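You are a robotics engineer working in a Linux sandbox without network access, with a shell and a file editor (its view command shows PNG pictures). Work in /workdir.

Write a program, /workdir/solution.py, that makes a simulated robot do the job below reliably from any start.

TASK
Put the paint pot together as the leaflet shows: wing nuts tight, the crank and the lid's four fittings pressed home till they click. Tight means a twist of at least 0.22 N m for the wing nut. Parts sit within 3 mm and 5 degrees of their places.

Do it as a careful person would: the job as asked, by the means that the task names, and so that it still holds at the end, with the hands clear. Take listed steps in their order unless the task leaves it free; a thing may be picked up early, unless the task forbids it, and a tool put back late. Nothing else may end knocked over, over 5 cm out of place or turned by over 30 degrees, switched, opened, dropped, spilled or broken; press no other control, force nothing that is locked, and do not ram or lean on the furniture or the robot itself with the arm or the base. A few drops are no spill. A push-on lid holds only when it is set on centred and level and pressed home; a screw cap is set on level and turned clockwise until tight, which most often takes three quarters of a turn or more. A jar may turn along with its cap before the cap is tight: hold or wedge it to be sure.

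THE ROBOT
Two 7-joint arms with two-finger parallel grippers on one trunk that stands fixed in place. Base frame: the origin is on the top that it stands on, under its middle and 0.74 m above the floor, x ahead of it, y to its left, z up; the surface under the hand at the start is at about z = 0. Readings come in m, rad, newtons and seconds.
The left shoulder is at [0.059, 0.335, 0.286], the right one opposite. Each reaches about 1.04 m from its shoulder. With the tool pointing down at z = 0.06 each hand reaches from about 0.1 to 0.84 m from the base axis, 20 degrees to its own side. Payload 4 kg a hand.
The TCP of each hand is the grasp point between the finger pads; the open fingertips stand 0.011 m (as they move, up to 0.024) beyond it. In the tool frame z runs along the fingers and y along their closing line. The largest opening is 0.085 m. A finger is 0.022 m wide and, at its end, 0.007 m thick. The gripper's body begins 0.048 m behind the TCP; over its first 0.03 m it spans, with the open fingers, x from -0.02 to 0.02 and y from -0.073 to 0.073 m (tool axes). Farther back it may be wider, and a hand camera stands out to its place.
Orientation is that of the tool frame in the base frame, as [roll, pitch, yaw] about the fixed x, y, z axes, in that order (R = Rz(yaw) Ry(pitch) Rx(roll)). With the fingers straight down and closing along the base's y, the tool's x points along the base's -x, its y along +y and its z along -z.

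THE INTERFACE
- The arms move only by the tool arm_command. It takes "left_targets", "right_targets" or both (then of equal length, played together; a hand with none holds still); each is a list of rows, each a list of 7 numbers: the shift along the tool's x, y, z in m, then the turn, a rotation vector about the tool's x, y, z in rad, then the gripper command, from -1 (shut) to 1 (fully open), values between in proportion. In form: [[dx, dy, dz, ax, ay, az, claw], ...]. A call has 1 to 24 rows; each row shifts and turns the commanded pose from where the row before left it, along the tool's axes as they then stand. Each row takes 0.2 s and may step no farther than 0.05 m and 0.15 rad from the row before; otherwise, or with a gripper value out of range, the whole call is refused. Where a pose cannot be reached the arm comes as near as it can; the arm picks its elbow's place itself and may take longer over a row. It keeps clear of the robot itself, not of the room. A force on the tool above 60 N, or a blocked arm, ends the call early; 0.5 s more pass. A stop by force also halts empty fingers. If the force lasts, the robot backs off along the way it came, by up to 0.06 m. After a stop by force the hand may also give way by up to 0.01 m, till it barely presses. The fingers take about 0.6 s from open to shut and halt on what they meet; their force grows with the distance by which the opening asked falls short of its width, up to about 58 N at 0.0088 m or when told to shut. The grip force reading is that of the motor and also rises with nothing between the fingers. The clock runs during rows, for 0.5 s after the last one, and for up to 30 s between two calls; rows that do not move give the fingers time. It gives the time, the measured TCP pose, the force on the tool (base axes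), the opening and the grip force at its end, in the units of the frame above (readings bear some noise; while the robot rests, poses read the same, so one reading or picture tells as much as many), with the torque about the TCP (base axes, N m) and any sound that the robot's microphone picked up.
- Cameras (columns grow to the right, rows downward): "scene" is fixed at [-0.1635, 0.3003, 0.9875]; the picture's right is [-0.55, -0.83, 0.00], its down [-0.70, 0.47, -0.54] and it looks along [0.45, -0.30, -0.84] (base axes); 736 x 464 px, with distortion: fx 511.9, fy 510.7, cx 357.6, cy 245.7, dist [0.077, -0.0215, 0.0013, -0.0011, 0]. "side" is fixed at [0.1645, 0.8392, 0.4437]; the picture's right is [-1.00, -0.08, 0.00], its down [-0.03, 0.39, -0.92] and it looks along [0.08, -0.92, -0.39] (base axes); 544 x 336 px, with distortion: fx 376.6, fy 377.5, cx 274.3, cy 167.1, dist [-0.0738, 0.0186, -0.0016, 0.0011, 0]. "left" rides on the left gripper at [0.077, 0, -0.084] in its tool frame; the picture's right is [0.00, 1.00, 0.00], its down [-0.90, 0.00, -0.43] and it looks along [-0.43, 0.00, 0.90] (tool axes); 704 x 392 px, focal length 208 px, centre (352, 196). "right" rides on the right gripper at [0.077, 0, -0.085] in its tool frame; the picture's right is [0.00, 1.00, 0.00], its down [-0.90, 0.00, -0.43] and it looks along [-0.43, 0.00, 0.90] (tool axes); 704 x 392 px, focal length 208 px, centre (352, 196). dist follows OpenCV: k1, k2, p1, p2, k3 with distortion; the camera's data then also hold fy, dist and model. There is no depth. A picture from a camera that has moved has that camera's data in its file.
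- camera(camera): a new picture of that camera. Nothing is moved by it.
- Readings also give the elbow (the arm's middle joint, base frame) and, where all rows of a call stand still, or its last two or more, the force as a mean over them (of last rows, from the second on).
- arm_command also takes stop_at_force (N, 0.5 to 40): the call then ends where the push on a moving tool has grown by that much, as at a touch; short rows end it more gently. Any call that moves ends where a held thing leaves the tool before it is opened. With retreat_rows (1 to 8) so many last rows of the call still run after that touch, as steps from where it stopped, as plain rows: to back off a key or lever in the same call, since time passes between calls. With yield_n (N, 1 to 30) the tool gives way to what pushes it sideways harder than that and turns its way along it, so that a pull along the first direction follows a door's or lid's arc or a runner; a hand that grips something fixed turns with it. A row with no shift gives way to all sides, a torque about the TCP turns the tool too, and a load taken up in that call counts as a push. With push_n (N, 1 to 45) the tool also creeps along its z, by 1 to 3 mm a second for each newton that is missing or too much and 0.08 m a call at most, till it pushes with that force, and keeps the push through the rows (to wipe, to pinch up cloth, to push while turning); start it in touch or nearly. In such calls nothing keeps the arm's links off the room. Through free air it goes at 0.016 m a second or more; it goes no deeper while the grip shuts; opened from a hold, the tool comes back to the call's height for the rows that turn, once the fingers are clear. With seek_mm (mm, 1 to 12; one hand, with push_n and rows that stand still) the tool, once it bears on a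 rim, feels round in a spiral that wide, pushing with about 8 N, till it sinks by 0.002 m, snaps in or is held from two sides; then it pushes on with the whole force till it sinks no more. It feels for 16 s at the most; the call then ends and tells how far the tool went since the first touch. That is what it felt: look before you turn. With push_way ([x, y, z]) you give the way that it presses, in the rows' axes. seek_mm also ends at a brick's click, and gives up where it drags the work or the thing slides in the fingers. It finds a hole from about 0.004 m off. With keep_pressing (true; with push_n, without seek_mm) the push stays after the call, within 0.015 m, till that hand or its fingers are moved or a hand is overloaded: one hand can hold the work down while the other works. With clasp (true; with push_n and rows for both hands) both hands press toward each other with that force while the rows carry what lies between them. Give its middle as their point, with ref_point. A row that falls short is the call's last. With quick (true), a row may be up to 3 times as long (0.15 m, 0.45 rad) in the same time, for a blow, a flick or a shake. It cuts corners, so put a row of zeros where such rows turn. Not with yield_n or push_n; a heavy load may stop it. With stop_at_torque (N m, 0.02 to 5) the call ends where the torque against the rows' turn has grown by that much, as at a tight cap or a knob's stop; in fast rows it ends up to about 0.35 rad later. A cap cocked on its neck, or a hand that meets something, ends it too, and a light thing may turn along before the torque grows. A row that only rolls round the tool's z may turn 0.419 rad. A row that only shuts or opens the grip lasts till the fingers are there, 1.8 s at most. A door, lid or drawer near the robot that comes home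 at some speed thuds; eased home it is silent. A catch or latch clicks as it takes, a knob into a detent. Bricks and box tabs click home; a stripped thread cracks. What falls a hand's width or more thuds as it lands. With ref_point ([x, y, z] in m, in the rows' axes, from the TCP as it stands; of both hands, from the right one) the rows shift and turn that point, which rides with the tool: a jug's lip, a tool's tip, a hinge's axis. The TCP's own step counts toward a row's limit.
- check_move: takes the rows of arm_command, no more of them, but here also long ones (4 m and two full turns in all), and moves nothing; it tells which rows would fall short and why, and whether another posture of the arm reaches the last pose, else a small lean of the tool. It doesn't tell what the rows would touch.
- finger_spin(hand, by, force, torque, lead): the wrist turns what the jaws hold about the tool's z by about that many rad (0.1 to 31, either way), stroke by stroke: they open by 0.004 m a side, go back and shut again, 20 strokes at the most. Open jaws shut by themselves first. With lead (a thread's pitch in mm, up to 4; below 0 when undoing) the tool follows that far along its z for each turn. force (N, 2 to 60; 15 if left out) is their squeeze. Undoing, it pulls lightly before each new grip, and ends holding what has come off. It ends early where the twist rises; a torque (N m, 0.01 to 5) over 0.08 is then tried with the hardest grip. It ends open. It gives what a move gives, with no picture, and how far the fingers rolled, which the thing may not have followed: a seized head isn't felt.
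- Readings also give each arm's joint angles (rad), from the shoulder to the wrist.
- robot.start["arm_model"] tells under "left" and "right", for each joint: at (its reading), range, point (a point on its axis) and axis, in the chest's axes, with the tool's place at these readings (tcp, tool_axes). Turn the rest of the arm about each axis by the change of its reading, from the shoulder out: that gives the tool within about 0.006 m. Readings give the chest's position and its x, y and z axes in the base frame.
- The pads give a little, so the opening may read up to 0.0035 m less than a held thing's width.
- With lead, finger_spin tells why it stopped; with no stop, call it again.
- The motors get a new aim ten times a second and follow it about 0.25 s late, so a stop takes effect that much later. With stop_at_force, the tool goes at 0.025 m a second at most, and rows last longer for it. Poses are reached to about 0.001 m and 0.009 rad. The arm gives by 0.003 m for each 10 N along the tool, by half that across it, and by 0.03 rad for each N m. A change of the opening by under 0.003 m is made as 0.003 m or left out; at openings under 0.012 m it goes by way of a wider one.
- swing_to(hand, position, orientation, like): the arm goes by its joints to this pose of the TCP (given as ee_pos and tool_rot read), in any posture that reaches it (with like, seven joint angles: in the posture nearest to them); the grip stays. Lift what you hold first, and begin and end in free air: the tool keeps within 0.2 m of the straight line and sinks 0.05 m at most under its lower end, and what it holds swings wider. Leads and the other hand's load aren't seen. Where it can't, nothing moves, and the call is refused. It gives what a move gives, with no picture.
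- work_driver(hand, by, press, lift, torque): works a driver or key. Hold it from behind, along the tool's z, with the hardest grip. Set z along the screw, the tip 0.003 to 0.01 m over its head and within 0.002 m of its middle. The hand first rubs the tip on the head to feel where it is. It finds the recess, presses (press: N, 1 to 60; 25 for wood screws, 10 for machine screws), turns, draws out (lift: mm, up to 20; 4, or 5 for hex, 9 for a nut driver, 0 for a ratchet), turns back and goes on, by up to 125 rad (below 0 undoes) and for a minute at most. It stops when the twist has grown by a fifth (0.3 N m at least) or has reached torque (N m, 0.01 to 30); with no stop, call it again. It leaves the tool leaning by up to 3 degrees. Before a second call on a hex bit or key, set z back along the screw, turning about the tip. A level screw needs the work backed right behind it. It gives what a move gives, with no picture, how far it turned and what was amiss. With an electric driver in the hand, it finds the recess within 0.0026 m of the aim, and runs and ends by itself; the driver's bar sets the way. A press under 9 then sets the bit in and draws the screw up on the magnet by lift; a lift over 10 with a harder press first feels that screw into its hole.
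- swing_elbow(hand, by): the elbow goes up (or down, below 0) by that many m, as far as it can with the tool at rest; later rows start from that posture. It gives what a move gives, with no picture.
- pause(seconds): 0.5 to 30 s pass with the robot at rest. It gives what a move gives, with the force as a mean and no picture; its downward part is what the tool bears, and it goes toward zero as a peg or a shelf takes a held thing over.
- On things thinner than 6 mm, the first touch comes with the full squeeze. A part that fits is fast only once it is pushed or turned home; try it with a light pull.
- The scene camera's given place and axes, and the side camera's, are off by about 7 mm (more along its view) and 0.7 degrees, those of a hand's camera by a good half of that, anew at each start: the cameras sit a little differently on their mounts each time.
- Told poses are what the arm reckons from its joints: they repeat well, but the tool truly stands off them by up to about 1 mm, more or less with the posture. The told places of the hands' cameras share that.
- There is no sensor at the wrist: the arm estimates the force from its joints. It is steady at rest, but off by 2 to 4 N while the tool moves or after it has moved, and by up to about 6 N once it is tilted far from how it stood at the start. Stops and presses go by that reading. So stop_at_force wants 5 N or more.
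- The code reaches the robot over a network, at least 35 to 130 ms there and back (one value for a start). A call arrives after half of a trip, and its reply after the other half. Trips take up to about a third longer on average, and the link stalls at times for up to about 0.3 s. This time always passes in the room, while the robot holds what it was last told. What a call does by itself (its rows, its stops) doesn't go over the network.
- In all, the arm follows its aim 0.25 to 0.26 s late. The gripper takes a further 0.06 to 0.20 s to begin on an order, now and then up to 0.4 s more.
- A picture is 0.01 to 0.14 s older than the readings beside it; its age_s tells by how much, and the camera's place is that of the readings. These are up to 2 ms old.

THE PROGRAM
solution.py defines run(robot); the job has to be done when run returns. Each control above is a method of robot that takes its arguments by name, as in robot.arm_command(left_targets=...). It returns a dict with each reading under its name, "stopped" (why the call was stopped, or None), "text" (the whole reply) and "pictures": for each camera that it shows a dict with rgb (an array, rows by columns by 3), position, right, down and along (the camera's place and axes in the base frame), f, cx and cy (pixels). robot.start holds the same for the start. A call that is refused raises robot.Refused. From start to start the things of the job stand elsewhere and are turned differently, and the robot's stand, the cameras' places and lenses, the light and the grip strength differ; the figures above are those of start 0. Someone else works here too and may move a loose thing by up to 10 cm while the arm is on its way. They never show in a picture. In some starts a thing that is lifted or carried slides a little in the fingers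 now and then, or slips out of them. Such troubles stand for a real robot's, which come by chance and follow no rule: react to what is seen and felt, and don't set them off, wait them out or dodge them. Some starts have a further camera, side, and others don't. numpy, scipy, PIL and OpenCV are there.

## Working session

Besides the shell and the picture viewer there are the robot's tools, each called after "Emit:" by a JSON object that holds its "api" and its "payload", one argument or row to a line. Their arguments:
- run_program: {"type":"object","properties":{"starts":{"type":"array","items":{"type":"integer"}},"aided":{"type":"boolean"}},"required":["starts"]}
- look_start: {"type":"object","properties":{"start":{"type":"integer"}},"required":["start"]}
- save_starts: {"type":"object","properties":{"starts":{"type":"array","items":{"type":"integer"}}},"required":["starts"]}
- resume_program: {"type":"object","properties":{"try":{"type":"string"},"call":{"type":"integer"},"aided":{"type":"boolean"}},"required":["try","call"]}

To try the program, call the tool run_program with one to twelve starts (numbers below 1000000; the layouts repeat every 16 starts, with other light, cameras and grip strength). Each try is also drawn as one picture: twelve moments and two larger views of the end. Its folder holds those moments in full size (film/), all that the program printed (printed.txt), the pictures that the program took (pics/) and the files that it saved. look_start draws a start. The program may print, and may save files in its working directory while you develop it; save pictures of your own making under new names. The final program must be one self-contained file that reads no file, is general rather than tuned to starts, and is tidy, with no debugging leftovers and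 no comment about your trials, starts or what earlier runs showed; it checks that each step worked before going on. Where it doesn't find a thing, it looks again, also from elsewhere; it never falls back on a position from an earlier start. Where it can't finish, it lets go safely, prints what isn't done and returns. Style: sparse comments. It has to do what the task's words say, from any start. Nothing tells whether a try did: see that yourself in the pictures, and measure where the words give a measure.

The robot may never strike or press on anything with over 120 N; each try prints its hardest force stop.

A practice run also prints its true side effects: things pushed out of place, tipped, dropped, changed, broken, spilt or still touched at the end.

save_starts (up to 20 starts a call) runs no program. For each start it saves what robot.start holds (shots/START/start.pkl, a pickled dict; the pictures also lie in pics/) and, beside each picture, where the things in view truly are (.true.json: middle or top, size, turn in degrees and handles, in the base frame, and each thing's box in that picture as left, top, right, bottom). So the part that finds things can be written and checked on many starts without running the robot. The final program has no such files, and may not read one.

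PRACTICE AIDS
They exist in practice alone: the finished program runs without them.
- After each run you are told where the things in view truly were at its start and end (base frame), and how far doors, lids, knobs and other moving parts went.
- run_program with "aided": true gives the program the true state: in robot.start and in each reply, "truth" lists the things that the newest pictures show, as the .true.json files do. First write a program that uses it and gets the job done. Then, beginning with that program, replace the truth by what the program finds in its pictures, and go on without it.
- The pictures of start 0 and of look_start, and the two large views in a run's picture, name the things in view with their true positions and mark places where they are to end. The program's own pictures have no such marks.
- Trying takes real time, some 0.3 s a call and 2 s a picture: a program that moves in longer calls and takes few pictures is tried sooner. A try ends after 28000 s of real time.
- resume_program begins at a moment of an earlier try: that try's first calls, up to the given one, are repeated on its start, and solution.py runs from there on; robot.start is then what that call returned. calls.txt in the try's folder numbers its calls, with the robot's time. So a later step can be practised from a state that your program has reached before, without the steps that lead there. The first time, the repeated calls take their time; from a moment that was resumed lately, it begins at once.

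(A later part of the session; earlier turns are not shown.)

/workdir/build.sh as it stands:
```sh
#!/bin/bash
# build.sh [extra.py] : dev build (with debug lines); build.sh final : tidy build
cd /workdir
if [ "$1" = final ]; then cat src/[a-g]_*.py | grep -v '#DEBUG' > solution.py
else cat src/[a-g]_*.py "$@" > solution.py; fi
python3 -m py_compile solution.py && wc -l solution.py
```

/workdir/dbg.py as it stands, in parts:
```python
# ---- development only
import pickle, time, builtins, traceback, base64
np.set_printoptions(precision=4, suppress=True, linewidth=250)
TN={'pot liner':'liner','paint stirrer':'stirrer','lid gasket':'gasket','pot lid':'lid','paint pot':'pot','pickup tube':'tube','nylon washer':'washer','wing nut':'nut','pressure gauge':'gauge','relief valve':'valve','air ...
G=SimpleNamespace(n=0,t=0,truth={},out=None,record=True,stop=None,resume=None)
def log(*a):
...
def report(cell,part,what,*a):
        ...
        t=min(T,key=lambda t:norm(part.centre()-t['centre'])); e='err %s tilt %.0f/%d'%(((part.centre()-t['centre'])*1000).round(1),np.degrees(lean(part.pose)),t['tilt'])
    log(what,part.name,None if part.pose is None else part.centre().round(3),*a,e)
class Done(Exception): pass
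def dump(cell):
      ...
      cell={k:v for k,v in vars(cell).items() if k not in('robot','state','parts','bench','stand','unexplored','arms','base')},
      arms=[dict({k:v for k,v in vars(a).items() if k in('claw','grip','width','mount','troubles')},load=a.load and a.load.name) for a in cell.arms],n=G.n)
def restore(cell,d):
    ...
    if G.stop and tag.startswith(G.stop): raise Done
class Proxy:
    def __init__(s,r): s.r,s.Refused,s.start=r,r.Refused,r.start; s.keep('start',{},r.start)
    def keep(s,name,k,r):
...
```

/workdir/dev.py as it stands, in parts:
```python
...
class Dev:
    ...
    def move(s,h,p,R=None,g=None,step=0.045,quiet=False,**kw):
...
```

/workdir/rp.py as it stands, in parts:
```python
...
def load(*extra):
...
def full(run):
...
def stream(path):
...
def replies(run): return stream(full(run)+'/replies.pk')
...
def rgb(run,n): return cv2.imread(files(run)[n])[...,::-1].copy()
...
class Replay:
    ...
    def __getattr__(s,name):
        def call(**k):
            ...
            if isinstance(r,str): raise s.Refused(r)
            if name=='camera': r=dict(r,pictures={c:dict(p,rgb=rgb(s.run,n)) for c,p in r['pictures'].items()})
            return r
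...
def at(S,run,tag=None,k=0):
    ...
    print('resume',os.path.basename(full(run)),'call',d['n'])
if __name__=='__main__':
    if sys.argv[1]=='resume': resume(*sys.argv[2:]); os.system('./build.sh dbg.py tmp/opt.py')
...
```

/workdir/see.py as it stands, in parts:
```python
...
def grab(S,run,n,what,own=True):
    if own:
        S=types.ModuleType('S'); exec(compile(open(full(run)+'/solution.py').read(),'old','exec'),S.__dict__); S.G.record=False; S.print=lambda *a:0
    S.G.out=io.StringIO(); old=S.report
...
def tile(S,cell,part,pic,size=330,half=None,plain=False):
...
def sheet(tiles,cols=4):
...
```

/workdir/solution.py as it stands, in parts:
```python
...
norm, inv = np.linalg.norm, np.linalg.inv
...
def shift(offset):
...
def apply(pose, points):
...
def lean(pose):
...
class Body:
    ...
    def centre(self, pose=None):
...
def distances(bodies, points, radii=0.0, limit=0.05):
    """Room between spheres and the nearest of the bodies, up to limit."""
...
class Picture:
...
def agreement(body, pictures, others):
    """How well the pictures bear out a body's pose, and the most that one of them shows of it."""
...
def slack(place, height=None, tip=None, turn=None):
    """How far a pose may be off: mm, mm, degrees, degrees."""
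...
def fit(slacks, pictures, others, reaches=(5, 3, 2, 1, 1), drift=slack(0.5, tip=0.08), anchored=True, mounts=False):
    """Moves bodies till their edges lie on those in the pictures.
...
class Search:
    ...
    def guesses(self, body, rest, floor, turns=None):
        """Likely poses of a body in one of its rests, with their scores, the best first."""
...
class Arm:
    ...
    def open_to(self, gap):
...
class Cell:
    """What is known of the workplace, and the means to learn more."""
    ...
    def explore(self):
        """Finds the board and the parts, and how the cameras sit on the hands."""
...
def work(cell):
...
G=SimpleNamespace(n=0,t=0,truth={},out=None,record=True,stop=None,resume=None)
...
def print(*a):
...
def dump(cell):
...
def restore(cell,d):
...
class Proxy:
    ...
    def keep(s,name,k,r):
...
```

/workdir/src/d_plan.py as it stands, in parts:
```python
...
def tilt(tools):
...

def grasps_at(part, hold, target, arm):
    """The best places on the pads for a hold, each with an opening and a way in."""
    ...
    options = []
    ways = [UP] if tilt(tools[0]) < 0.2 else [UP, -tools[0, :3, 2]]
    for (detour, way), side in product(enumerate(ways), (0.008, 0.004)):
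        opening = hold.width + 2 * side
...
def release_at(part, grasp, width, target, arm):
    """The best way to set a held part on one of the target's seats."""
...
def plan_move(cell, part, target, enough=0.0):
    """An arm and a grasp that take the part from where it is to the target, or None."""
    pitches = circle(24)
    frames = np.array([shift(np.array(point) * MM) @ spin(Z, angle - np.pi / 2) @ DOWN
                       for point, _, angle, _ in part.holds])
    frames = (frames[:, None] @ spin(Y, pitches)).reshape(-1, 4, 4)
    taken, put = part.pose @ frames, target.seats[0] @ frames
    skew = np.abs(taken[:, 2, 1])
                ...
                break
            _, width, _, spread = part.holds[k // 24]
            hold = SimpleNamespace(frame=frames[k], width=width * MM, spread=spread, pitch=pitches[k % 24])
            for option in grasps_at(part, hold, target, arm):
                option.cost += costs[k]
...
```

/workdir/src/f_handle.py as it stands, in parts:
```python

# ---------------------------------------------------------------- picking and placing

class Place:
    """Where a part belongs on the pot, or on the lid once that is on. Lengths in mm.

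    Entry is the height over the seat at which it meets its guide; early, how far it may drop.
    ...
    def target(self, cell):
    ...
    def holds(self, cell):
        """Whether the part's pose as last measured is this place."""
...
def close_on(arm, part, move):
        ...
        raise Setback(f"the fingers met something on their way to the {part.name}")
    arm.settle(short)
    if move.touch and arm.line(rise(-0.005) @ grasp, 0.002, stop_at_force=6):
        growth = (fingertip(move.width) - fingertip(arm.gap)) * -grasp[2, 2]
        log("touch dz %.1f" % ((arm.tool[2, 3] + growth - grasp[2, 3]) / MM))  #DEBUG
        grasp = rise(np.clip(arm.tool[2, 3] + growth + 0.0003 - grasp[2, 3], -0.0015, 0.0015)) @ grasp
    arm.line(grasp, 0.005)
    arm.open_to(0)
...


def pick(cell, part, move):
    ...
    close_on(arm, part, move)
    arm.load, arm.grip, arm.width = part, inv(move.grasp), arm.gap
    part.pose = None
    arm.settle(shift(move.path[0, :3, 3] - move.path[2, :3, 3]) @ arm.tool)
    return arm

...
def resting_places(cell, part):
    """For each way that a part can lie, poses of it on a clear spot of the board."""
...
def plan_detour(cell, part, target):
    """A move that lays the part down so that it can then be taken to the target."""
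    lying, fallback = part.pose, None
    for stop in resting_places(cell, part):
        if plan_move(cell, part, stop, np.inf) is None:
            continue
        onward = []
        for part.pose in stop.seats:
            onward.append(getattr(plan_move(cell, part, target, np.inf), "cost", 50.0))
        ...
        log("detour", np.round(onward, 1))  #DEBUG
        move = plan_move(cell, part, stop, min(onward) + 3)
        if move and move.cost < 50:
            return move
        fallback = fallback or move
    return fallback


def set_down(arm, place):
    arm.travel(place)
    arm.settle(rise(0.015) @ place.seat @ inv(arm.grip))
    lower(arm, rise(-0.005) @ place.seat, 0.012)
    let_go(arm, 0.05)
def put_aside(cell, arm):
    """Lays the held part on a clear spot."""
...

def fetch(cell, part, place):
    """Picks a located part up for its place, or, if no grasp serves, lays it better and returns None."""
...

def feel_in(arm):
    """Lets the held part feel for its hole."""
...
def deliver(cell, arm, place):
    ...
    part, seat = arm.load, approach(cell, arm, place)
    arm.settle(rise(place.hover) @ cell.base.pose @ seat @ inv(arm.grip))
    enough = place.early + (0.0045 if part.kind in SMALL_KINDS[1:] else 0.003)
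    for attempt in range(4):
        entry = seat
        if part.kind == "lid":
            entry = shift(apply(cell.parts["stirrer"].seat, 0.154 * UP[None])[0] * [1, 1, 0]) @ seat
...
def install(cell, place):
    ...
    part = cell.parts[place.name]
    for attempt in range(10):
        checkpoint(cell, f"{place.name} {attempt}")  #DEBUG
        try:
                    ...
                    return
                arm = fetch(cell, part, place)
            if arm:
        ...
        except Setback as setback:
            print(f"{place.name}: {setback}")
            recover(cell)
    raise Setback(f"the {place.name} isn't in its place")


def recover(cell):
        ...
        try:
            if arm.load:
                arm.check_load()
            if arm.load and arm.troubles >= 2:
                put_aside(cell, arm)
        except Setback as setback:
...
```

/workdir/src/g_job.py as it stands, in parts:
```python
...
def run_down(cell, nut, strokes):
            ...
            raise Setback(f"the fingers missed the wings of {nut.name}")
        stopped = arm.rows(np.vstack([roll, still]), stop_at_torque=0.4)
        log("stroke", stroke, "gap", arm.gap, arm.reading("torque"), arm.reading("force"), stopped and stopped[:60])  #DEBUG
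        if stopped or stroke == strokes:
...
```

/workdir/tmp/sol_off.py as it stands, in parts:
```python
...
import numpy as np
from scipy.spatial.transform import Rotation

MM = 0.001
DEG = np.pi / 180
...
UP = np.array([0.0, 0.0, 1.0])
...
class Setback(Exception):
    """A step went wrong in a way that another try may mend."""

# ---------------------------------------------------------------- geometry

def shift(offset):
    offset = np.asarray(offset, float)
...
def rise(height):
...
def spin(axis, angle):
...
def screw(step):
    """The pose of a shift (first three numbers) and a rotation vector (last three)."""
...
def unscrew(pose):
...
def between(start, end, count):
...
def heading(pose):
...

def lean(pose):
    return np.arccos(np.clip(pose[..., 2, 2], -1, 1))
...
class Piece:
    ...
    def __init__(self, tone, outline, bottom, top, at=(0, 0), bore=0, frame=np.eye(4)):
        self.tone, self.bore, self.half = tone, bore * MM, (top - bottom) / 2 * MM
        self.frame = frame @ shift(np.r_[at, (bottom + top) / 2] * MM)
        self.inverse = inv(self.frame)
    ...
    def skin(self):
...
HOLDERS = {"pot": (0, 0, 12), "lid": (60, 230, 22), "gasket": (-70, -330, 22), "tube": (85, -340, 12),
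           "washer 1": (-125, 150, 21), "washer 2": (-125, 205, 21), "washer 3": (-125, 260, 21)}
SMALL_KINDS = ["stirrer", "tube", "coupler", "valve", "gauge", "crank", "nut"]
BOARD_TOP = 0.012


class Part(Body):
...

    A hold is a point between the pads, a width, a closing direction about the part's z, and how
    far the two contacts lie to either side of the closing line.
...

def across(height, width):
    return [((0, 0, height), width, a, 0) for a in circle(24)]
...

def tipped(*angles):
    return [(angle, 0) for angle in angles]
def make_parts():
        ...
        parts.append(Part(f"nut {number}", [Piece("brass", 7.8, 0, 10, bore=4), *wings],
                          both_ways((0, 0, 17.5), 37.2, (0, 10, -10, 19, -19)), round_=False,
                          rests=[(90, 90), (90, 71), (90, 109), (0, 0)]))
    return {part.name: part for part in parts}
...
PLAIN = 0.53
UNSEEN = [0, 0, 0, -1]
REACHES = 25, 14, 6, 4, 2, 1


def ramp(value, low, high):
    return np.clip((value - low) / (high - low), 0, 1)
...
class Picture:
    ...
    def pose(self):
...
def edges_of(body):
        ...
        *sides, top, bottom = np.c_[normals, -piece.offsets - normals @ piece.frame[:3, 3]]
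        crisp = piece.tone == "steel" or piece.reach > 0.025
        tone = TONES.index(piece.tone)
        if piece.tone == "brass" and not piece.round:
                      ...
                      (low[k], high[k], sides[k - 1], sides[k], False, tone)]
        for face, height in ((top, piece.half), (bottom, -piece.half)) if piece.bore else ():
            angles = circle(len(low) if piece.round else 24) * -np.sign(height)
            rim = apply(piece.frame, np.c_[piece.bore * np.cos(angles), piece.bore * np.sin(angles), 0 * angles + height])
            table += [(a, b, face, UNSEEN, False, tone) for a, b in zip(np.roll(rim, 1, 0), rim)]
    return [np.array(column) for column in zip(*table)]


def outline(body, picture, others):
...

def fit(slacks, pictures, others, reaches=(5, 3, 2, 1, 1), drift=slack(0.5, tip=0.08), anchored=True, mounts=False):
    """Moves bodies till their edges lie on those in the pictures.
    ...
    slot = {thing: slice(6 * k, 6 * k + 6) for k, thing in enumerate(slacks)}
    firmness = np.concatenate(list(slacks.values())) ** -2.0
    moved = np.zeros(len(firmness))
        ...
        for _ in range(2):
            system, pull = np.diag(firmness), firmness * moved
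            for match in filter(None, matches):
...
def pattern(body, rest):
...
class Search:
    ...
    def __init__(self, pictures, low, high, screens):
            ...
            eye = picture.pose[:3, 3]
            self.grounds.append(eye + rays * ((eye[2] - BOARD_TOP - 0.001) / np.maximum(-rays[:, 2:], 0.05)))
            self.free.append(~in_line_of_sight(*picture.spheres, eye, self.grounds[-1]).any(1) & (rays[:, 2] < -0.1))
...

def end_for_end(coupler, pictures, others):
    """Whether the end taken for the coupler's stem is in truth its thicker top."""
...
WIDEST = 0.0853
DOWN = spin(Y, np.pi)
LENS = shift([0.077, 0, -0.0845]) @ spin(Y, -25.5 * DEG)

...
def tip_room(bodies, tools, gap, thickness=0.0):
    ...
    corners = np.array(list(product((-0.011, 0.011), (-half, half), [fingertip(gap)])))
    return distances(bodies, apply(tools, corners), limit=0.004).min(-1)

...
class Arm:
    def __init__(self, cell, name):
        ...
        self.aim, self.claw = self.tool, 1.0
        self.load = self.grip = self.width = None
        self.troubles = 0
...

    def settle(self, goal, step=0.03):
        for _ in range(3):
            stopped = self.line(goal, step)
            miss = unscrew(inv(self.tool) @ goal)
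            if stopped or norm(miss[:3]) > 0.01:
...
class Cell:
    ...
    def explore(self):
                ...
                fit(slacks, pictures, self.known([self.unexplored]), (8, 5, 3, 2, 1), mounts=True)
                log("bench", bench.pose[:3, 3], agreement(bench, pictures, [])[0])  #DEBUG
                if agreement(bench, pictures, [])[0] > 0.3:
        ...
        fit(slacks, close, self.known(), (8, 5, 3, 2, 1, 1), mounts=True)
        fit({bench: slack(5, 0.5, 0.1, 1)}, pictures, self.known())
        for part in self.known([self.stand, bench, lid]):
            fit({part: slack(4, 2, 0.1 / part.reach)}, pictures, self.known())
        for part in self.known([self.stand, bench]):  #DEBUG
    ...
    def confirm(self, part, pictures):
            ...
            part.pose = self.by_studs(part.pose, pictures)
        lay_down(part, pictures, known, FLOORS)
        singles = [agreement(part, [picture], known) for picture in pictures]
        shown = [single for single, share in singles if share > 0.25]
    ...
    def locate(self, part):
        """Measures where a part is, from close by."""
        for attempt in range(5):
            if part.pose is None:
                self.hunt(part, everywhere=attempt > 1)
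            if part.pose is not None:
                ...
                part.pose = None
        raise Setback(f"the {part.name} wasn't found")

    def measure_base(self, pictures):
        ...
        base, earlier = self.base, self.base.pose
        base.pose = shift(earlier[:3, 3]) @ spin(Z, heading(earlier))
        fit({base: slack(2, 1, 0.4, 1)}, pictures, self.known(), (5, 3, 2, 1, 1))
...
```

View /workdir/tmp/v.png

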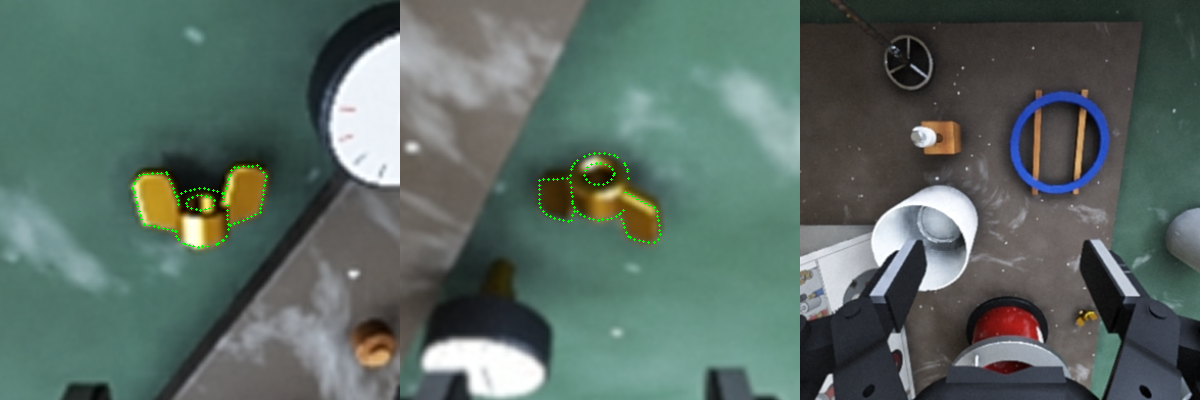

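```bash
cd /workdir && cat > harvest.py <<'E'
"""harvest.py RUN...: replays runs with their own program and saves vision cases (RUN/cases.pk); cases(S,glob) loads them"""
import sys,inspect,io; sys.path.insert(0,'/workdir')
from rp import *
def harvest(run):
    S=types.ModuleType('S'); exec(compile(open(full(run)+'/solution.py').read(),'old','exec'),S.__dict__); S.G.record=False; S.print=lambda *a:0
    S.G.out=io.StringIO(); S.G.stop=None; out=[]; nominal={}; seen=set()
    op=S.Arm.picture
    def picture(arm):
        p=op(arm); p.n=S.G.n; return p
    S.Arm.picture=picture
    oc=S.close_on
    def close_on(arm,part,move): nominal[part.name]=S.inv(move.grasp); return oc(arm,part,move)
    S.close_on=close_on
    def rep(cell,part,w,*a):
        if w not in('held','confirm','sits','hover','wings') or part.pose is None: return
        f=inspect.currentframe().f_back
        while not({'pictures','picture'}&set(f.f_locals)): f=f.f_back
        L=f.f_locals; P=L.get('pictures') or [L['picture']]
        out.append(dict(run=full(run),n=S.G.n,what=w,name=part.name,dump=pickle.loads(pickle.dumps(S.dump(cell))),state={k:v for k,v in cell.state.items() if k not in('pictures','truth')},
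            pics=[(p.arm.name,p.n,p.spheres) for p in P],truth=S.G.truth.copy(),nominal=nominal.get(part.name)))
    S.report=rep
    cell=S.Cell(S.Proxy(Replay(run,0 if not S.G.resume else replies(run)[1][0]-1)))
    if S.G.resume: S.restore(cell,pickle.loads(base64.b64decode(S.G.resume)))
    try: S.work(cell)
    except End as e: print(run,e)
    except Exception as e: print(run,repr(e))
    pickle.dump(out,open(full(run)+'/cases.pk','wb')); print(run,len(out))
def cases(S,pattern,keep=lambda c:True):
    for f in sorted(glob.glob('/workdir/runs/%s/cases.pk'%pattern)):
        R=None
        for c in pickle.load(open(f,'rb')):
            if not keep(c): continue
            R=R or {n:r for n,nm,_,r in replies(c['run']) if nm=='camera'}
            cell=S.Cell(types.SimpleNamespace(start=c['state'])); S.restore(cell,c['dump']); S.G.truth=c['truth']; S.G.n=c['n']
            P=[]
            for h,n,sp in c['pics']:
                p=S.Picture(cell.arms[h=='right'],dict(R[n]['pictures'][h],rgb=rgb(c['run'],n)),sp); p.spheres=sp; P.append(p)
            yield c,cell,cell.parts[c['name']],P
def error(S,c,part):
    T=c['truth'].get(part.kind); t=min(T,key=lambda t:np.linalg.norm(part.centre()-t['centre']))
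    return np.r_[(part.centre()-t['centre'])*1000,np.degrees(S.lean(part.pose))-t['tilt']]
if __name__=='__main__':
    for r in sys.argv[1:]: harvest(r)
E
(python3 harvest.py 025_start0 & python3 harvest.py 025_start2 025_start3; wait)
cat > tmp/q.py <<'E'
import sys; sys.path.insert(0,'/workdir')
from rp import *
S=load(); cell=at(S,'025_start1')
class Got(BaseException): pass
old=S.candidates
def cand(part,search,known,floors,earlier,tries):
    r=old(part,search,known,floors,earlier,tries)
    if part.kind=='stirrer':
        print([(round(o.match,2),round(o.score,2),part.centre(o.pose).round(3)) for o in r])
        for fl in floors: print([(round(float(s),2),p[:3,3].round(3), round(S.distances(known,S.apply(p,part.skin)).min(),4)) for s,p in search.guesses(part,0,fl)][:6])
        part.pose=S.shift([.495,-.576,.012]); S.fit({part:S.slack(3,2,1)},search.pictures,known); print(part.centre(),[np.round(S.agreement(part,[p],known),2) for p in search.pictures])
        raise Got
    return r
S.candidates=cand; S.log=lambda *a:0
try: cell.arms[0].open_to(1);cell.arms[1].open_to(1);cell.explore()
except Got: pass
E
python3 tmp/q.py | sed 's/np.float..//g; s/array//g'
```

```text
025_start0 diverged at 348: arm_command ['right_targets'] vs recorded camera ['camera']
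025_start0 35
025_start2 37
025_start3 diverged at 115: arm_command ['right_targets'] vs recorded camera ['camera']
025_start3 7
[((0.23), (0.21), ([-0.004,  0.42 ,  0.077])), ((0.24), (0.24), ([ 0.238, -0.013,  0.089])), ((0.24), (0.22), ([ 0.24 , -0.033,  0.088])), ((0.24), (0.33), ([0.483, 0.333, 0.03 ]))]
[(0.22, ([0.275, 0.185, 0.   ]), (-0.0114)), (0.22, ([0.23, 0.18, 0.  ]), (-0.0114)), (0.22, ([ 0.238, -0.018,  0.   ]), (-0.012)), (0.22, ([0.288, 0.167, 0.   ]), (-0.0115)), (0.21, ([0.268, 0.2  , 0.   ]), (-0.0114)), (0.21, ([0.258, 0.195, 0.   ]), (-0.0114))]
[(0.24, ([ 0.238, -0.013,  0.012]), (0.0001)), (0.22, ([ 0.24 , -0.033,  0.012]), (-0.0019)), (0.21, ([0.448, 0.327, 0.012]), (0.0009)), (0.2, ([0.318, 0.055, 0.012]), (-0.0018)), (0.2, ([-0.002,  0.422,  0.012]), (0.012)), (0.2, ([ 0.36 , -0.25 ,  0.012]), (-0.0006))]
[ 0.4933 -0.5758  0.0899] [([0., 0.]), ([0., 0.]), ([0., 0.]), ([0., 0.]), ([0., 0.]), ([0., 0.]), ([0.6 , 0.62]), ([0.67, 0.74])]
```

```bash
cd /workdir && cat > tmp/q.py <<'E'
import sys; sys.path.insert(0,'/workdir')
from see import *
S=load(); cell=at(S,'025_start1')
class Got(BaseException): pass
old=S.candidates
def cand(part,search,known,floors,earlier,tries):
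    if part.kind=='stirrer':
        (tone,ins,outs),=S.pattern(part,0); pl=S.rise(0.012)
        a,b=search.mean_at(tone,S.apply(pl,ins)),search.mean_at(tone,S.apply(pl,outs))
        i,j=np.round((np.array([.495,-.576])-search.low)/S.CELL).astype(int)
        print(a[i-1:i+2,j-1:j+2],b[i,j],search.shape,i,j,[p.light for p in search.pictures[-2:]],np.unique(ins[:,2]))
        part.pose=S.shift([.495,-.576,.012])
        T=[tile(S,cell,part,p,300,40,True) for p in search.pictures[-2:]]
        T+=[cv2.resize(np.repeat((np.clip(search.layer(t,4)[max(i-30,0):i+30,max(j-30,0):j+30],0,1)*255).astype(np.uint8)[...,None],3,2),(300,300),interpolation=0) for t in('grey',)]
        T+=[cv2.resize(np.repeat(search.masks[-1][...,None],3,2),(300,300))]
        sheet(T); raise Got
    return old(part,search,known,floors,earlier,tries)
S.candidates=cand; S.log=lambda *a:0
try: cell.arms[0].open_to(1);cell.arms[1].open_to(1);cell.explore()
except Got: pass
E
python3 tmp/q.py | sed 's/np.float..//g; s/array//g'
```

```text
[[0. 0. 0.]
 [0. 0. 0.]
 [0. 0. 0.]] 0.0 (np.int64(280), np.int64(457)) 211 56 [((133.0), (-0.02097902097902098)), ((83.0), (-0.0425531914893617))] [0.012 0.154]
```

View /workdir/tmp/v.png

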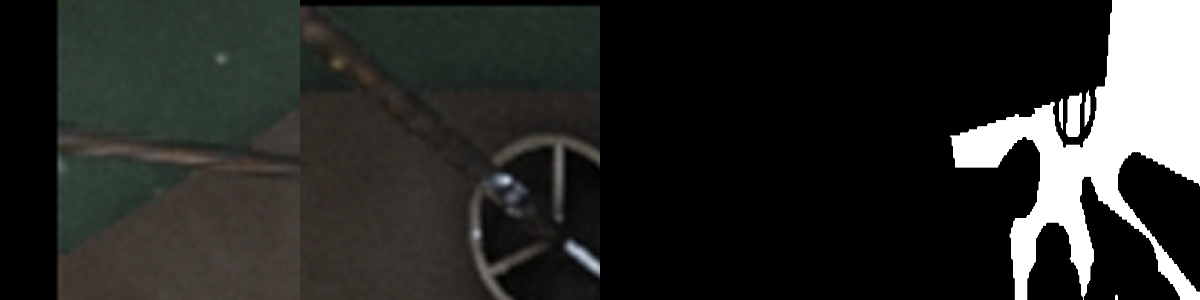

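```bash
cd /workdir && cp -r src bak/src_ctx5a && python3 - <<'E'
def sub(path,*pairs):
    s=open(path).read()
    for a,b in zip(pairs[::2],pairs[1::2]):
        assert s.count(a)==1,(path,a,s.count(a))
        s=s.replace(a,b)
    open(path,'w').write(s)
open('/workdir/sub.py','w').write('''def sub(path,*pairs):
    path='/workdir/'+path if '/' in path or path=='dbg.py' else __import__('glob').glob('/workdir/src/%s*'%path)[0]
    s=open(path).read()
    for a,b in zip(pairs[::2],pairs[1::2]):
        if isinstance(a,tuple):
            i=s.index(a[0]); j=s.index(a[1],i) if a[1] else len(s); s=s[:i]+b+s[j:]; continue
        assert s.count(a)==1,(path,a,s.count(a))
        s=s.replace(a,b)
    open(path,'w').write(s)
''')
E
python3 - <<'E'
from sub import sub
sub('a_geo','from scipy.spatial','from scipy.linalg import block_diag\nfrom scipy.spatial',
'''        self.tone, self.bore, self.half = tone, bore * MM, (top - bottom) / 2 * MM
''','''        self.tone, self.bore, self.half, self.lowest = tone, bore * MM, (top - bottom) / 2 * MM, bottom == 0
''')
sub('b_mod',
('''    A hold is a point''','''    def __init__'''),'''    A hold is a tool pose at the point between the pads, a width, and how far the two contacts lie
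    to either side of the closing line.
    """

''',
('def across(','def tipped'),'''def hold(point, width, direction, spread=0):
    return shift(np.array(point) * MM) @ spin(Z, direction - np.pi / 2) @ DOWN, width * MM, spread


def across(height, width):
    return [hold((0, 0, height), width, a) for a in circle(24)]


def by_wall(radius, height, width):
    return [hold((radius * np.cos(a), radius * np.sin(a), height), width, a + turn)
            for a in circle(24) for turn in (0, np.pi)]


def both_ways(point, width, skews=(0,)):
    return [hold(point, width * np.cos(a * DEG), a * DEG + turn, max(width / 2 * np.sin(abs(a) * DEG) - 1.5, 0))
            for a in skews for turn in (0, np.pi)]


def end_to_end(length, spread=0):
    return [(rise(length / 2 * MM) @ spin(X, turn), length * MM, spread) for turn in (np.pi / 2, -np.pi / 2)]


''',
'''both_ways((0, 0, 17.5), 37.2, (0, 10, -10, 19, -19)), round_=False,
                          rests=[(90, 90), (90, 71), (90, 109), (0, 0)]))''','''both_ways((0, 0, 17), 37.2, (0, 10, -10, 19, -19)) + end_to_end(21.5, 8), round_=False,
                          rests=[(90, 90), (90, 71), (90, 109), (116, 90), (0, 0)]))''',
'BOARD_TOP = 0.012\n','BOARD_TOP = 0.012\nDOWN = spin(Y, np.pi)\n')
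sub('d_arm','DOWN = spin(Y, np.pi)\n','',
'''    def settle(self, goal, step=0.03):
        for _ in range(3):
            stopped = self.line(goal, step)
''','''    def settle(self, goal, **options):
        for _ in range(3):
            stopped = self.line(goal, **options)
''',
'self.load = self.grip = self.width = None','self.load = self.grip = self.width = self.origin = None',
'return distances(bodies, apply(tools, corners), limit=0.004).min(-1)','return distances(bodies, apply(tools, corners), limit=0.005).min(-1)')
sub('c_vis',
'''crisp = piece.tone == "steel" or piece.reach > 0.025
''','''crisp = piece.tone == "steel" or piece.reach > 0.025 or (piece.tone == "white" and piece.bore > 0)
''',
('        for face, height in ((top','    return [np.array(column)'),'''        for face, height in ((top, piece.half), (bottom, -piece.half)) if piece.bore else ():
            angles = circle(len(low) if piece.round else 24) * -np.sign(height)
            rim = apply(piece.frame, np.c_[piece.bore * np.cos(angles), piece.bore * np.sin(angles), 0 * angles + height])
            for a, b in zip(np.roll(rim, 1, 0), rim):
                inward = rim.mean(0) - (a + b) / 2
                table.append((a, b, face, np.r_[inward, -inward @ a] if piece.lowest else UNSEEN, True, tone))
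''',
'''def fit(slacks''','''def hinged(body, pivot, play):
    """The firmness of a body's pose, given the play that it has in the axes of a pivot."""
    lever = block_diag(pivot[:3, :3].T, pivot[:3, :3].T)
    lever[:3, 3:] = lever[:3, :3] @ np.cross(np.eye(3), pivot[:3, 3] - body.centre()).T
    return lever.T @ np.diag(play ** -2.0) @ lever


def fit(slacks''',
'firmness = np.concatenate(list(slacks.values())) ** -2.0','firmness = block_diag(*(play if play.ndim > 1 else np.diag(play ** -2.0) for play in slacks.values()))',
'system, pull = np.diag(firmness), firmness * moved','system, pull = firmness.copy(), firmness @ moved',
'BOARD_TOP - 0.001) /','BOARD_TOP - 0.003) /',
'''def end_for_end(''','''def fit_between_pads(part, pads, pictures, others, random):
    """Refits a held part, which counts as not having turned unless the pictures clearly show that it has."""
    before = part.pose
    fit({part: hinged(part, pads, FIRM_GRIP)}, pictures, others, (3, 2, 1, 1))
    best, score = part.pose, agreement(part, pictures, others)[0] + 0.05
    for attempt in range(40):
        if attempt > 3 and score > PLAIN + 0.15 - 0.003 * attempt:
            break
        part.pose = pads @ screw(random.normal(size=6) * LOOSE_GRIP * (attempt / 8) ** 0.5) @ inv(pads) @ before
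        fit({part: hinged(part, pads, LOOSE_GRIP)}, pictures, others, REACHES[-4 - (part.reach > 0.06):])
        fit({part: hinged(part, pads, LOOSE_GRIP)}, pictures, others, (1, 1))
        slide = unscrew(inv(pads) @ part.pose @ inv(before) @ pads)
        axis = pads[:3, :3].T @ before[:3, 2]
        slide[3:] -= axis * (axis @ slide[3:]) * part.round
        match = agreement(part, pictures, others)[0] - 0.1 * norm(slide[3:])
        if match > score and (np.abs(slide) < 5 * LOOSE_GRIP).all():
            best, score = part.pose, match
    part.pose = best


def end_for_end(''',
'REACHES = 25, 14, 6, 4, 2, 1\n','''REACHES = 25, 14, 6, 4, 2, 1
FIRM_GRIP = np.array([1.5 * MM, 0.5 * MM, 1.5 * MM, 0.2 * DEG, 0.2 * DEG, 0.2 * DEG])
LOOSE_GRIP = np.array([3 * MM, 0.8 * MM, 3 * MM, 3 * DEG, 7 * DEG, 3 * DEG])
''')
sub('d_plan',
'''    frames = np.array([shift(np.array(point) * MM) @ spin(Z, angle - np.pi / 2) @ DOWN
                       for point, _, angle, _ in part.holds])
    frames = (frames[:, None] @ spin(Y, pitches)).reshape(-1, 4, 4)
''','''    frames = np.concatenate([frame @ spin(Y, pitches) for frame, _, _ in part.holds])
''',
'''            _, width, _, spread = part.holds[k // 24]
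            hold = SimpleNamespace(frame=frames[k], width=width * MM, spread=spread, pitch=pitches[k % 24])
            for option in grasps_at(part, hold, target, arm):''','''            for option in grasps_at(part, frames[k], *part.holds[k // 24][1:], pitches[k % 24], target, arm):''',
'def grasps_at(part, hold, target, arm):','def grasps_at(part, frame, width, spread, pitch, target, arm):',
'''    ways = [UP] if tilt(tools[0]) < 0.2 else [UP, -tools[0, :3, 2]]
''','''    ways = [UP, -tools[0, :3, 2]]
    if tilt(tools[0]) < 0.2 or distances(others, apply(shift(0.01 * ways[1]) @ part.pose, part.skin)).min() < 0:
        ways.pop()
''')
s=open('src/d_plan.py').read()
for k in('frame','width','spread','pitch'): s=s.replace('hold.'+k,k)
open('src/d_plan.py','w').write(s)
sub('e_cell',
'''        lay_down(part, pictures, known, FLOORS)
''','''        lay_down(part, pictures, known, FLOORS + (HOLDERS.get(part.name, (0, 0, 0))[2] * MM,))
''',
'''        fit({bench: slack(5, 0.5, 0.1, 1)}, pictures, self.known())
''','''        fit({bench: slack(5, 0.5, 0.1, 1)}, pictures, self.known())
        bench.pose = levelled(bench.pose, 0.0)
''',
'''                log("bench"''','''                bench.pose = levelled(bench.pose, 0.0)
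                log("bench"''',
'base.pose = shift(earlier[:3, 3]) @ spin(Z, heading(earlier))','base.pose = levelled(earlier, earlier[2, 3])',
'''        for attempt in range(5):
            if part.pose is None:
                self.hunt(part, everywhere=attempt > 1)''','''        for attempt in range(4):
            if part.pose is None:
                self.hunt(part, everywhere=attempt > 1)''',
'raise Setback(f"the {part.name} wasn\'t found")','raise Lost(f"the {part.name} wasn\'t found")')
sub('a_geo','''def lean(''','''def levelled(pose, height):
    return shift([*pose[:2, 3], height]) @ spin(Z, heading(pose))


def lean(''','''

# ---------------------------------------------------------------- geometry''','''

class Lost(Setback):
    """A part wasn't found anywhere."""


# ---------------------------------------------------------------- geometry''')
sub('f_hand',
'''    arm.settle(short)
    if move.touch''','''    if move.touch''',
('        growth = ','    arm.line(grasp, 0.005)'),'''        early = min(tip_room(arm.obstacles([part]), arm.tool, arm.gap, thickness) for thickness in (0, 0.0075))
        log("touch dz %.1f" % (early / MM))  #DEBUG
        grasp = rise(np.clip(early, -0.0015, 0.0015)) @ grasp
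''',
'''    arm.load, arm.grip, arm.width = part, inv(move.grasp), arm.gap
    part.pose = None
''','''    arm.load, arm.grip, arm.width = part, inv(move.grasp), arm.gap
    arm.origin, part.pose = part.pose, None
''',
('''        move = plan_move(cell, part, stop, min(onward) + 3)''','def set_down'),'''        move = plan_move(cell, part, stop, min(onward) + 3)
        if move and (best is None or move.cost < best.cost):
            best, best.onward = move, stop.costs[norm(stop.seats - move.place.seat, axis=(1, 2)).argmin()]
        if best and best.cost < 9:
            break
    return best


''',
'lying, fallback = part.pose, None','lying, best = part.pose, None',
'''    for stop in resting_places(cell, part):
        place = release_at(part, inv(arm.grip), arm.width, stop, arm)
        if place:
            return set_down(arm, place)
    held''','''    origin = SimpleNamespace(seats=arm.origin[None], costs=0.0, hover=0.08, early=0.003)
    for stop in [origin] * (part.reach > 0.055) + list(resting_places(cell, part)):
        place = release_at(part, inv(arm.grip), arm.width, stop, arm)
        if place:
            return set_down(arm, place)
    held''',
'''    arm.settle(rise(0.015) @ place.seat @ inv(arm.grip))
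''','''    arm.line(rise(0.015) @ place.seat @ inv(arm.grip), stop_at_force=10)
''',
('def fetch(','def feel_in'),'''def fetch(cell, part, place, may_relay):
    """Picks a located part up for its place, or, if no good grasp serves, lays it better and returns None."""
    move = plan_move(cell, part, place.target(cell), 2.5)
    if move is None or (may_relay and move.cost > 6):
        detour = plan_detour(cell, part, place.target(cell))
        if detour and (move is None or max(detour.onward, detour.cost - detour.onward) < move.cost - 1):
            set_down(pick(cell, part, detour), detour.place)
            return None
    if move is None:
        raise Setback(f"no grasp reaches the {part.name}")
    return pick(cell, part, move)


def measure_load(cell, arm):
    """Finds from both hands' cameras how the part sits in the fingers, and where the pot is."""
    part, pictures = arm.load, [arm.other.picture(), arm.picture()]
    arm.check_load()
    part.pose, pads = arm.tool @ arm.grip, arm.tool @ rise(fingertip(arm.gap) - 0.006)
    try:
        known = cell.known()
        fit_between_pads(part, pads, pictures, known, cell.random)
        if not cell.measure_base(pictures):
            raise Setback("the pot isn't where it was")
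        fit({part: hinged(part, pads, FIRM_GRIP), cell.base: slack(0.7, 0.5, 0.2, 0.3)}, pictures, known, (2, 1, 1))
        cell.follow_base()
        match = agreement(part, pictures, known)[0]
        report(cell, part, "held", match, [np.round(agreement(part, [p], known), 2).tolist() for p in pictures], "slid", (unscrew(inv(arm.tool @ arm.grip) @ part.pose) / np.repeat([MM, DEG], 3)).round(1))  #DEBUG
        if match < 0.42:
            raise Setback(f"the {part.name} isn't seen well in the fingers")
        arm.grip = inv(arm.tool) @ part.pose
    finally:
        part.pose = None


def stays_clear(arm, goal):
    """Whether a small move to the goal keeps the hand off everything."""
    path = between(arm.tool, goal, 5)
    return (norm(unscrew(inv(path[0]) @ goal)[3:]) < 0.25
            and hand_room(arm.obstacles(now=True), path, arm.gap).min() > -0.002)


def approach(cell, arm, place):
    """Carries the held part over its place, with the other hand watching; returns its seat on the base."""
    part = arm.load
    for _ in range(3):
        release = release_at(part, inv(arm.grip), arm.width, place.target(cell), arm)
        if release is None:
            break
        arm.travel(release)
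        seat = inv(cell.base.pose) @ release.seat
        sweep = [arm.as_body(arm.joints, arm.tool) for _ in range(2)]
        sweep[0].pose, sweep[1].pose = rise(-place.hover / 2), rise(-place.hover)
        points = np.vstack([cell.random.choice(part.skin[part.skin[:, 2] < 0.045], 12), np.outer([0, -0.005, -0.01] * 2, UP)])
        cell.glance(apply(arm.tool @ arm.grip, points), 0.16 + part.reach, [arm.picture()], [arm.other], 60, avoid=sweep)
        measure_load(cell, arm)
        path = rise([place.hover, place.entry, place.early]) @ cell.base.pose @ seat @ inv(arm.grip)
        if all(stays_clear(arm, goal) for goal in path):
            return seat
    put_aside(cell, arm)
    raise Setback(f"the {part.name} sat badly in the fingers")


def aim(cell, arm, pose_on_base):
    """Brings the held part to a pose by sight."""
    for looks in range(4):
        goal = cell.base.pose @ pose_on_base @ inv(arm.grip)
        miss = unscrew(inv(arm.aim @ arm.grip) @ goal @ arm.grip)
        if not stays_clear(arm, goal):
            raise Setback(f"the {arm.load.name} has turned in the fingers")
        arm.settle(goal, stop_at_force=12)
        if looks == 3 or (looks and norm(miss[:2]) < 0.001 and norm(miss[3:5]) < 0.03):
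            return
        measure_load(cell, arm)


''',
'''    arm.settle(rise(place.hover) @ cell.base.pose @ seat @ inv(arm.grip))
''','''    arm.settle(rise(place.hover) @ cell.base.pose @ seat @ inv(arm.grip), stop_at_force=12)
''',
'''    for attempt in range(10):
''','''    searches = 0
    for attempt in range(10):
''',
'arm = fetch(cell, part, place)','arm = fetch(cell, part, place, may_relay=attempt % 3 != 1)',
'''            print(f"{place.name}: {setback}")
''','''            print(f"{place.name}: {setback}")
            searches += isinstance(setback, Lost)
            if searches > 1:
                raise
''',
'''            if arm.load:
                arm.check_load()
''','''            if arm.load:
                arm.check_load()
                arm.line(rise(max(cell.base.pose[2, 3] * (cell.base.kind == "pot") + 0.18 - (arm.tool @ arm.grip)[2, 3], 0)) @ arm.aim, stop_at_force=12)
''')
sub('f_hand','''                arm.line(rise(max(cell.base.pose[2, 3] * (cell.base.kind == "pot") + 0.18 - (arm.tool @ arm.grip)[2, 3], 0)) @ arm.aim, stop_at_force=12)
''','''                arm.line(rise(max(CLEAR_HEIGHT - (arm.tool @ arm.grip)[2, 3], 0)) @ arm.aim, stop_at_force=12)
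''','''picking and placing
''','''picking and placing

CLEAR_HEIGHT = 0.195

''')
sub('g_job',('        stopped = arm.rows(np.vstack([roll','        log("stroke"'),'        stopped = arm.rows(np.vstack([roll, still]))\n')
sub('dbg.py',
'''    log(what,part.name''','''    if G.record and what in('held','confirm','sits','hover','wings','dial') and part.pose is not None:
        f=sys._getframe(1)
        while not({'pictures','picture'}&set(f.f_locals)): f=f.f_back
        P=f.f_locals.get('pictures') or [f.f_locals['picture']]
        with open('cases.pk','ab') as o: pickle.dump(dict(n=G.n,what=what,name=part.name,dump=dump(cell),state={k:v for k,v in cell.state.items() if k not in('pictures','truth','text')},pics=[(p.arm.name,p.n,p.spheres) for p in P],truth={k:G.truth.get(k) for k in(part.kind,'pot','lid')},nominal=G.nominal),o)
    log(what,part.name''',
'import pickle, time','import sys, pickle, time',
'stop=None,resume=None)','stop=None,resume=None,nominal=None,limit=2700,moans=14)',
"'claw','grip','width','mount','troubles'","'claw','grip','width','mount','troubles','origin','aim'",
'''class Proxy:''','''def _picture(arm,old=Arm.picture):
    p=old(arm); p.n=G.n; return p
def close_on(arm,part,move,old=close_on):
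    G.nominal=inv(move.grasp); return old(arm,part,move)
Arm.picture=_picture
class Proxy:''',
'''            G.n+=1
''','''            G.n+=1
            if G.t>G.limit or getattr(G,'said',0)>G.moans: log('LIMIT'); raise Done
''')
s=open('harvest.py').read()
s=s.replace("for c in pickle.load(open(f,'rb')):\n","L=stream(f)\n        for c in L[0] if isinstance(L[0],list) else L:\n            c['run']=os.path.dirname(f)\n")
open('harvest.py','w').write(s)
E
cat > tmp/held.py <<'E'
import sys; sys.path.insert(0,'/workdir')
from harvest import *
import time
S=load(); S.log=lambda *a:0
for c,cell,part,P in cases(S,sys.argv[1],lambda c:c['what'] in sys.argv[2] and any(k in c['name'] for k in sys.argv[3].split(','))):
    old=error(S,c,part); t0=time.process_time()
    if c['what']=='held':
        arm=P[1].arm; pads=arm.tool@S.rise(S.fingertip(arm.gap)-0.006); part.pose=arm.tool@c['nominal']; nom=error(S,c,part)
        S.fit_between_pads(part,pads,P,cell.known(),cell.random); m=S.agreement(part,P,cell.known())[0]
    else:
        nom=old*0; cell.confirm(part,P);  m=S.agreement(part,P,cell.known())[0]
    print(c['run'][-7:],c['n'],c['name'],'old',old.round(1),'nom',nom.round(1),'new',error(S,c,part).round(1),'%.2f %.1fs'%(m,time.process_time()-t0))
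E
python3 tmp/held.py '025*' held,confirm washer,gasket,liner,lid,stirrer | sed -E 's/ +/ /g'
```

```text
_start0 64 liner old [-0.1 0.2 -0.5 0.1] nom [-0. 0. -0. 0.] new [-0.1 0.3 -0.5 0.1] 0.78 0.4s
_start0 83 liner old [ 0.2 -0.7 0.7 0.3] nom [-0.4 0.3 1.1 0.3] new [ 0.1 -0.6 0.7 0.2] 0.71 0.7s
_start0 87 liner old [-0.1 -0.7 0. 0.1] nom [-0.9 0.3 0.2 0.3] new [-0.2 -0.6 -0.1 0.1] 0.70 0.7s
_start0 103 stirrer old [ 0.4 0.6 -0. 0. ] nom [ 0. 0. -0. 0.] new [ 0.4 0.6 -0. 0. ] 0.62 0.8s
_start0 122 stirrer old [-0.5 -1.1 1.1 -0.7] nom [-0.2 0.1 0.1 -0.6] new [-0.5 -0.2 1.1 -0.6] 0.63 0.7s
_start0 126 stirrer old [-0. -1. 1.2 -0.6] nom [ 0. 0.1 0. -0. ] new [-0.1 -0.6 0.5 -0.3] 0.59 1.3s
_start0 143 gasket old [ 1. -1. -0.3 0.7] nom [ 0. -0. -0. 0.] new [ 1.3 -0.4 0. 0.1] 0.76 0.4s
_start0 161 gasket old [ 0.4 -0. -1.7 2.8] nom [ 2.8 5. -0.5 0.5] new [ 1. -0.5 -1.9 2.4] 0.53 7.2s
_start0 165 gasket old [ 0.7 -0.5 -1.2 -0.1] nom [ 3. 4.9 -0.6 0.5] new [ 0.3 -0.2 -2.2 0.7] 0.64 2.7s
_start0 168 gasket old [ 0.5 -0. -1.4 -1.7] nom [ 2.6 5.4 -0.5 -0.1] new [ 0.2 0.1 -1.6 -1.6] 0.62 3.2s
_start0 183 lid old [-0.3 0.1 0.5 0.5] nom [-0. 0. 0. 0.] new [-0.3 0.3 0. 0.1] 0.84 0.3s
_start0 202 lid old [ 0.6 0.1 -0.5 0.5] nom [ 0.8 -0.2 0.1 0.1] new [ 0.6 0.2 -0.5 0.4] 0.71 0.7s
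_start0 206 lid old [-0.2 0.9 0. 0.4] nom [0. 0.8 0.3 0.1] new [-0.2 1. -0. 0.3] 0.76 0.7s
_start0 211 lid old [-0.1 1. -0.4 0.5] nom [-0.2 0.4 -0.1 0.1] new [-0.1 1.1 -0.4 0.3] 0.78 0.7s
_start0 228 washer 1 old [ 0.3 -0.3 3. 9.2] nom [ 0. -0. 0. 0.] new [ 0.6 -0.2 1.9 6.8] 0.74 0.5s
_start0 248 washer 1 old [ 1. 0.8 -2. 0.3] nom [-0.8 0.1 3.2 -8.7] new [-1.2 0.6 1.9 4.1] 0.59 1.8s
_start0 260 washer 1 old [0.3 1.2 0. 0.7] nom [1.1 0.6 2.3 5. ] new [0.5 1.3 0.3 0.9] 0.75 0.3s
_start0 287 washer 1 old [ 0.4 -0.2 0. 0. ] nom [ 0. -0. 0. 0.] new [ 0.5 -0.1 0. 0. ] 0.87 0.4s
_start0 306 washer 1 old [0.4 1.2 0.7 2.5] nom [ 1.3 0.1 -0.2 -0.6] new [ 1.3 0.6 -0.9 -0.6] 0.52 1.9s
_start0 310 washer 1 old [-0.1 0.5 -0.1 -0.2] nom [ 0.5 -0.3 -0.3 -0.3] new [ 0.3 0.1 -0.6 -0.3] 0.54 1.6s
_start0 313 washer 1 old [ 0.1 0.6 0.8 -2. ] nom [1.2 0.6 0.4 0.4] new [0.6 0.5 0.1 0.4] 0.53 1.7s
_start0 316 washer 1 old [ 0.5 0.7 -0.4 -4.8] nom [ 1. 0.5 -0.1 0.2] new [ 0.9 0.6 -1. 0.2] 0.53 1.8s
_start0 333 washer 2 old [ 0.3 -0.1 1.5 6.5] nom [ 0. -0. 0. 0.] new [-0.1 0. 0. 0. ] 0.82 0.5s
_start2 70 liner old [ 0.7 0.5 -0.5 0. ] nom [ 0. 0. -0. 0.] new [ 0.7 0.5 -0.5 0. ] 0.69 0.3s
_start2 89 liner old [ 1.1 1. 0.1 -0.5] nom [ 0.2 0.4 0.4 -0.9] new [ 0.7 0.8 0.1 -0.7] 0.72 0.6s
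_start2 93 liner old [ 0.9 1.2 0.7 -0.4] nom [ 0.1 0.1 0.9 -0.4] new [ 0.5 1.1 0.8 -0.5] 0.70 0.7s
_start2 110 stirrer old [ 0.3 1.1 -0. 0.1] nom [ 0. 0. -0. 0.] new [ 0.2 1.1 -0. 0. ] 0.72 0.3s
_start2 128 stirrer old [-0.1 0.6 2. 0.5] nom [0.6 0.1 0. 0.1] new [-0.1 0.5 1.4 0.2] 0.59 1.9s
_start2 132 stirrer old [-0.3 0.5 1.5 0.4] nom [ 0.5 0.3 -0.6 0.4] new [-0.2 0.5 0.3 0.5] 0.61 0.7s
_start2 149 gasket old [ 0.8 0.9 -0.2 0.8] nom [ 0. 0. -0. 0.] new [0.9 1. 0. 0.1] 0.75 0.3s
_start2 168 gasket old [0.4 0.7 0.5 0. ] nom [-1.4 -1. 1.7 -2.8] new [ 0.7 0.9 0.4 -0.2] 0.60 3.7s
_start2 172 gasket old [ 1.4 0.3 0.7 -0.1] nom [-0.4 -2. 2.2 2. ] new [ 0.6 0.1 0.9 -0.4] 0.61 3.7s
_start2 175 gasket old [ 1.1 0.6 0.2 -0.6] nom [-0.9 -1.8 1.8 1.5] new [ 0.4 0.6 0.3 -0.1] 0.59 5.4s
_start2 194 lid old [0.8 0.4 0.6 0.1] nom [0. 0. 0. 0.] new [0.6 0.6 0. 0. ] 0.87 0.4s
_start2 213 lid old [ 0.6 -0.1 0.5 0.3] nom [0.1 0.1 0.5 0.1] new [ 0.5 -0.2 0.5 0.3] 0.77 0.9s
_start2 217 lid old [ 0.9 -0.4 0.5 0.3] nom [ 0.6 -0.5 0.4 0.5] new [ 0.8 -0.5 0.5 0.4] 0.78 0.8s
_start2 222 lid old [ 0.1 -0. 0.3 0.3] nom [-0.1 0.3 0.4 0.5] new [ 0.1 -0.1 0.3 0.3] 0.80 0.9s
_start2 240 washer 1 old [ 0.3 -0.4 1.6 4.2] nom [ 0. -0. 0. 0.] new [ 0.2 -0.3 0. 0. ] 0.94 0.5s
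_start2 259 washer 1 old [ 0.1 -0.7 2.2 6.8] nom [ 0.2 -0.2 1.4 -3.8] new [ 0.3 -0.5 1.6 -3.8] 0.65 0.3s
_start2 277 washer 1 old [-0.2 -0.1 0. 0. ] nom [-0. -0. 0. 0.] new [-0.2 -0.1 0. 0. ] 0.82 0.5s
_start2 297 washer 1 old [-0.1 -1. 1.7 12.6] nom [-0.5 -0.4 0.8 0.4] new [-0.5 -0.5 0.5 0.4] 0.77 0.3s
_start2 307 washer 1 old [-0.2 -0.3 0.9 0.7] nom [-0.4 -0.3 0.6 -0. ] new [-0.2 -0.3 0.9 -0. ] 0.73 0.3s
_start2 317 washer 1 old [ 0.3 -0.6 1.4 1.4] nom [ 0.2 -1. 1.2 -0.3] new [-0. -0.9 1.1 -0.3] 0.78 0.3s
_start2 321 washer 1 old [-0.5 -0.5 1.7 1.9] nom [-0.6 -0.7 1.2 -0. ] new [-0.6 -0.8 1.2 -0. ] 0.79 0.3s
_start2 324 washer 1 old [-0.3 -0.8 1.2 -1. ] nom [-0.4 -1.2 1.2 -0.3] new [-0.4 -1.1 0.6 -0.3] 0.82 0.3s
_start2 340 washer 2 old [-0.2 -0.1 0.7 1. ] nom [-0. -0. 0. 0.] new [-0.1 -0. 0. 0. ] 0.83 0.5s
_start2 361 washer 2 old [ 0.2 -0.3 0.2 1.4] nom [-0.6 0.6 0.7 -0.6] new [ 0. 0.3 0.8 -0.6] 0.59 0.7s
_start2 365 washer 2 old [ 3.1 -3.5 -2.5 82. ] nom [-0.2 0.2 1.2 0.2] new [ 4. -1.9 -5.5 11. ] 0.63 1.5s
_start3 64 liner old [ 0.3 -0.4 -0.4 0.1] nom [ 0. -0. -0. 0.] new [ 0.3 -0.4 -0.4 0.1] 0.74 0.3s
_start3 83 liner old [ 0. 0.1 2. -0.1] nom [ 0.3 -0.6 0.9 -0.4] new [ 0.3 0.1 1.7 -0.2] 0.68 0.6s
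_start3 87 liner old [0.5 0.6 1.8 0.3] nom [0.4 0.1 1. 0.6] new [0.5 0.4 1.7 0.5] 0.63 0.8s
_start3 102 stirrer old [ 0.4 -0.4 -0. 0. ] nom [ 0. -0. -0. 0.] new [ 0.3 -0.6 0. 0.1] 0.66 0.3s
```

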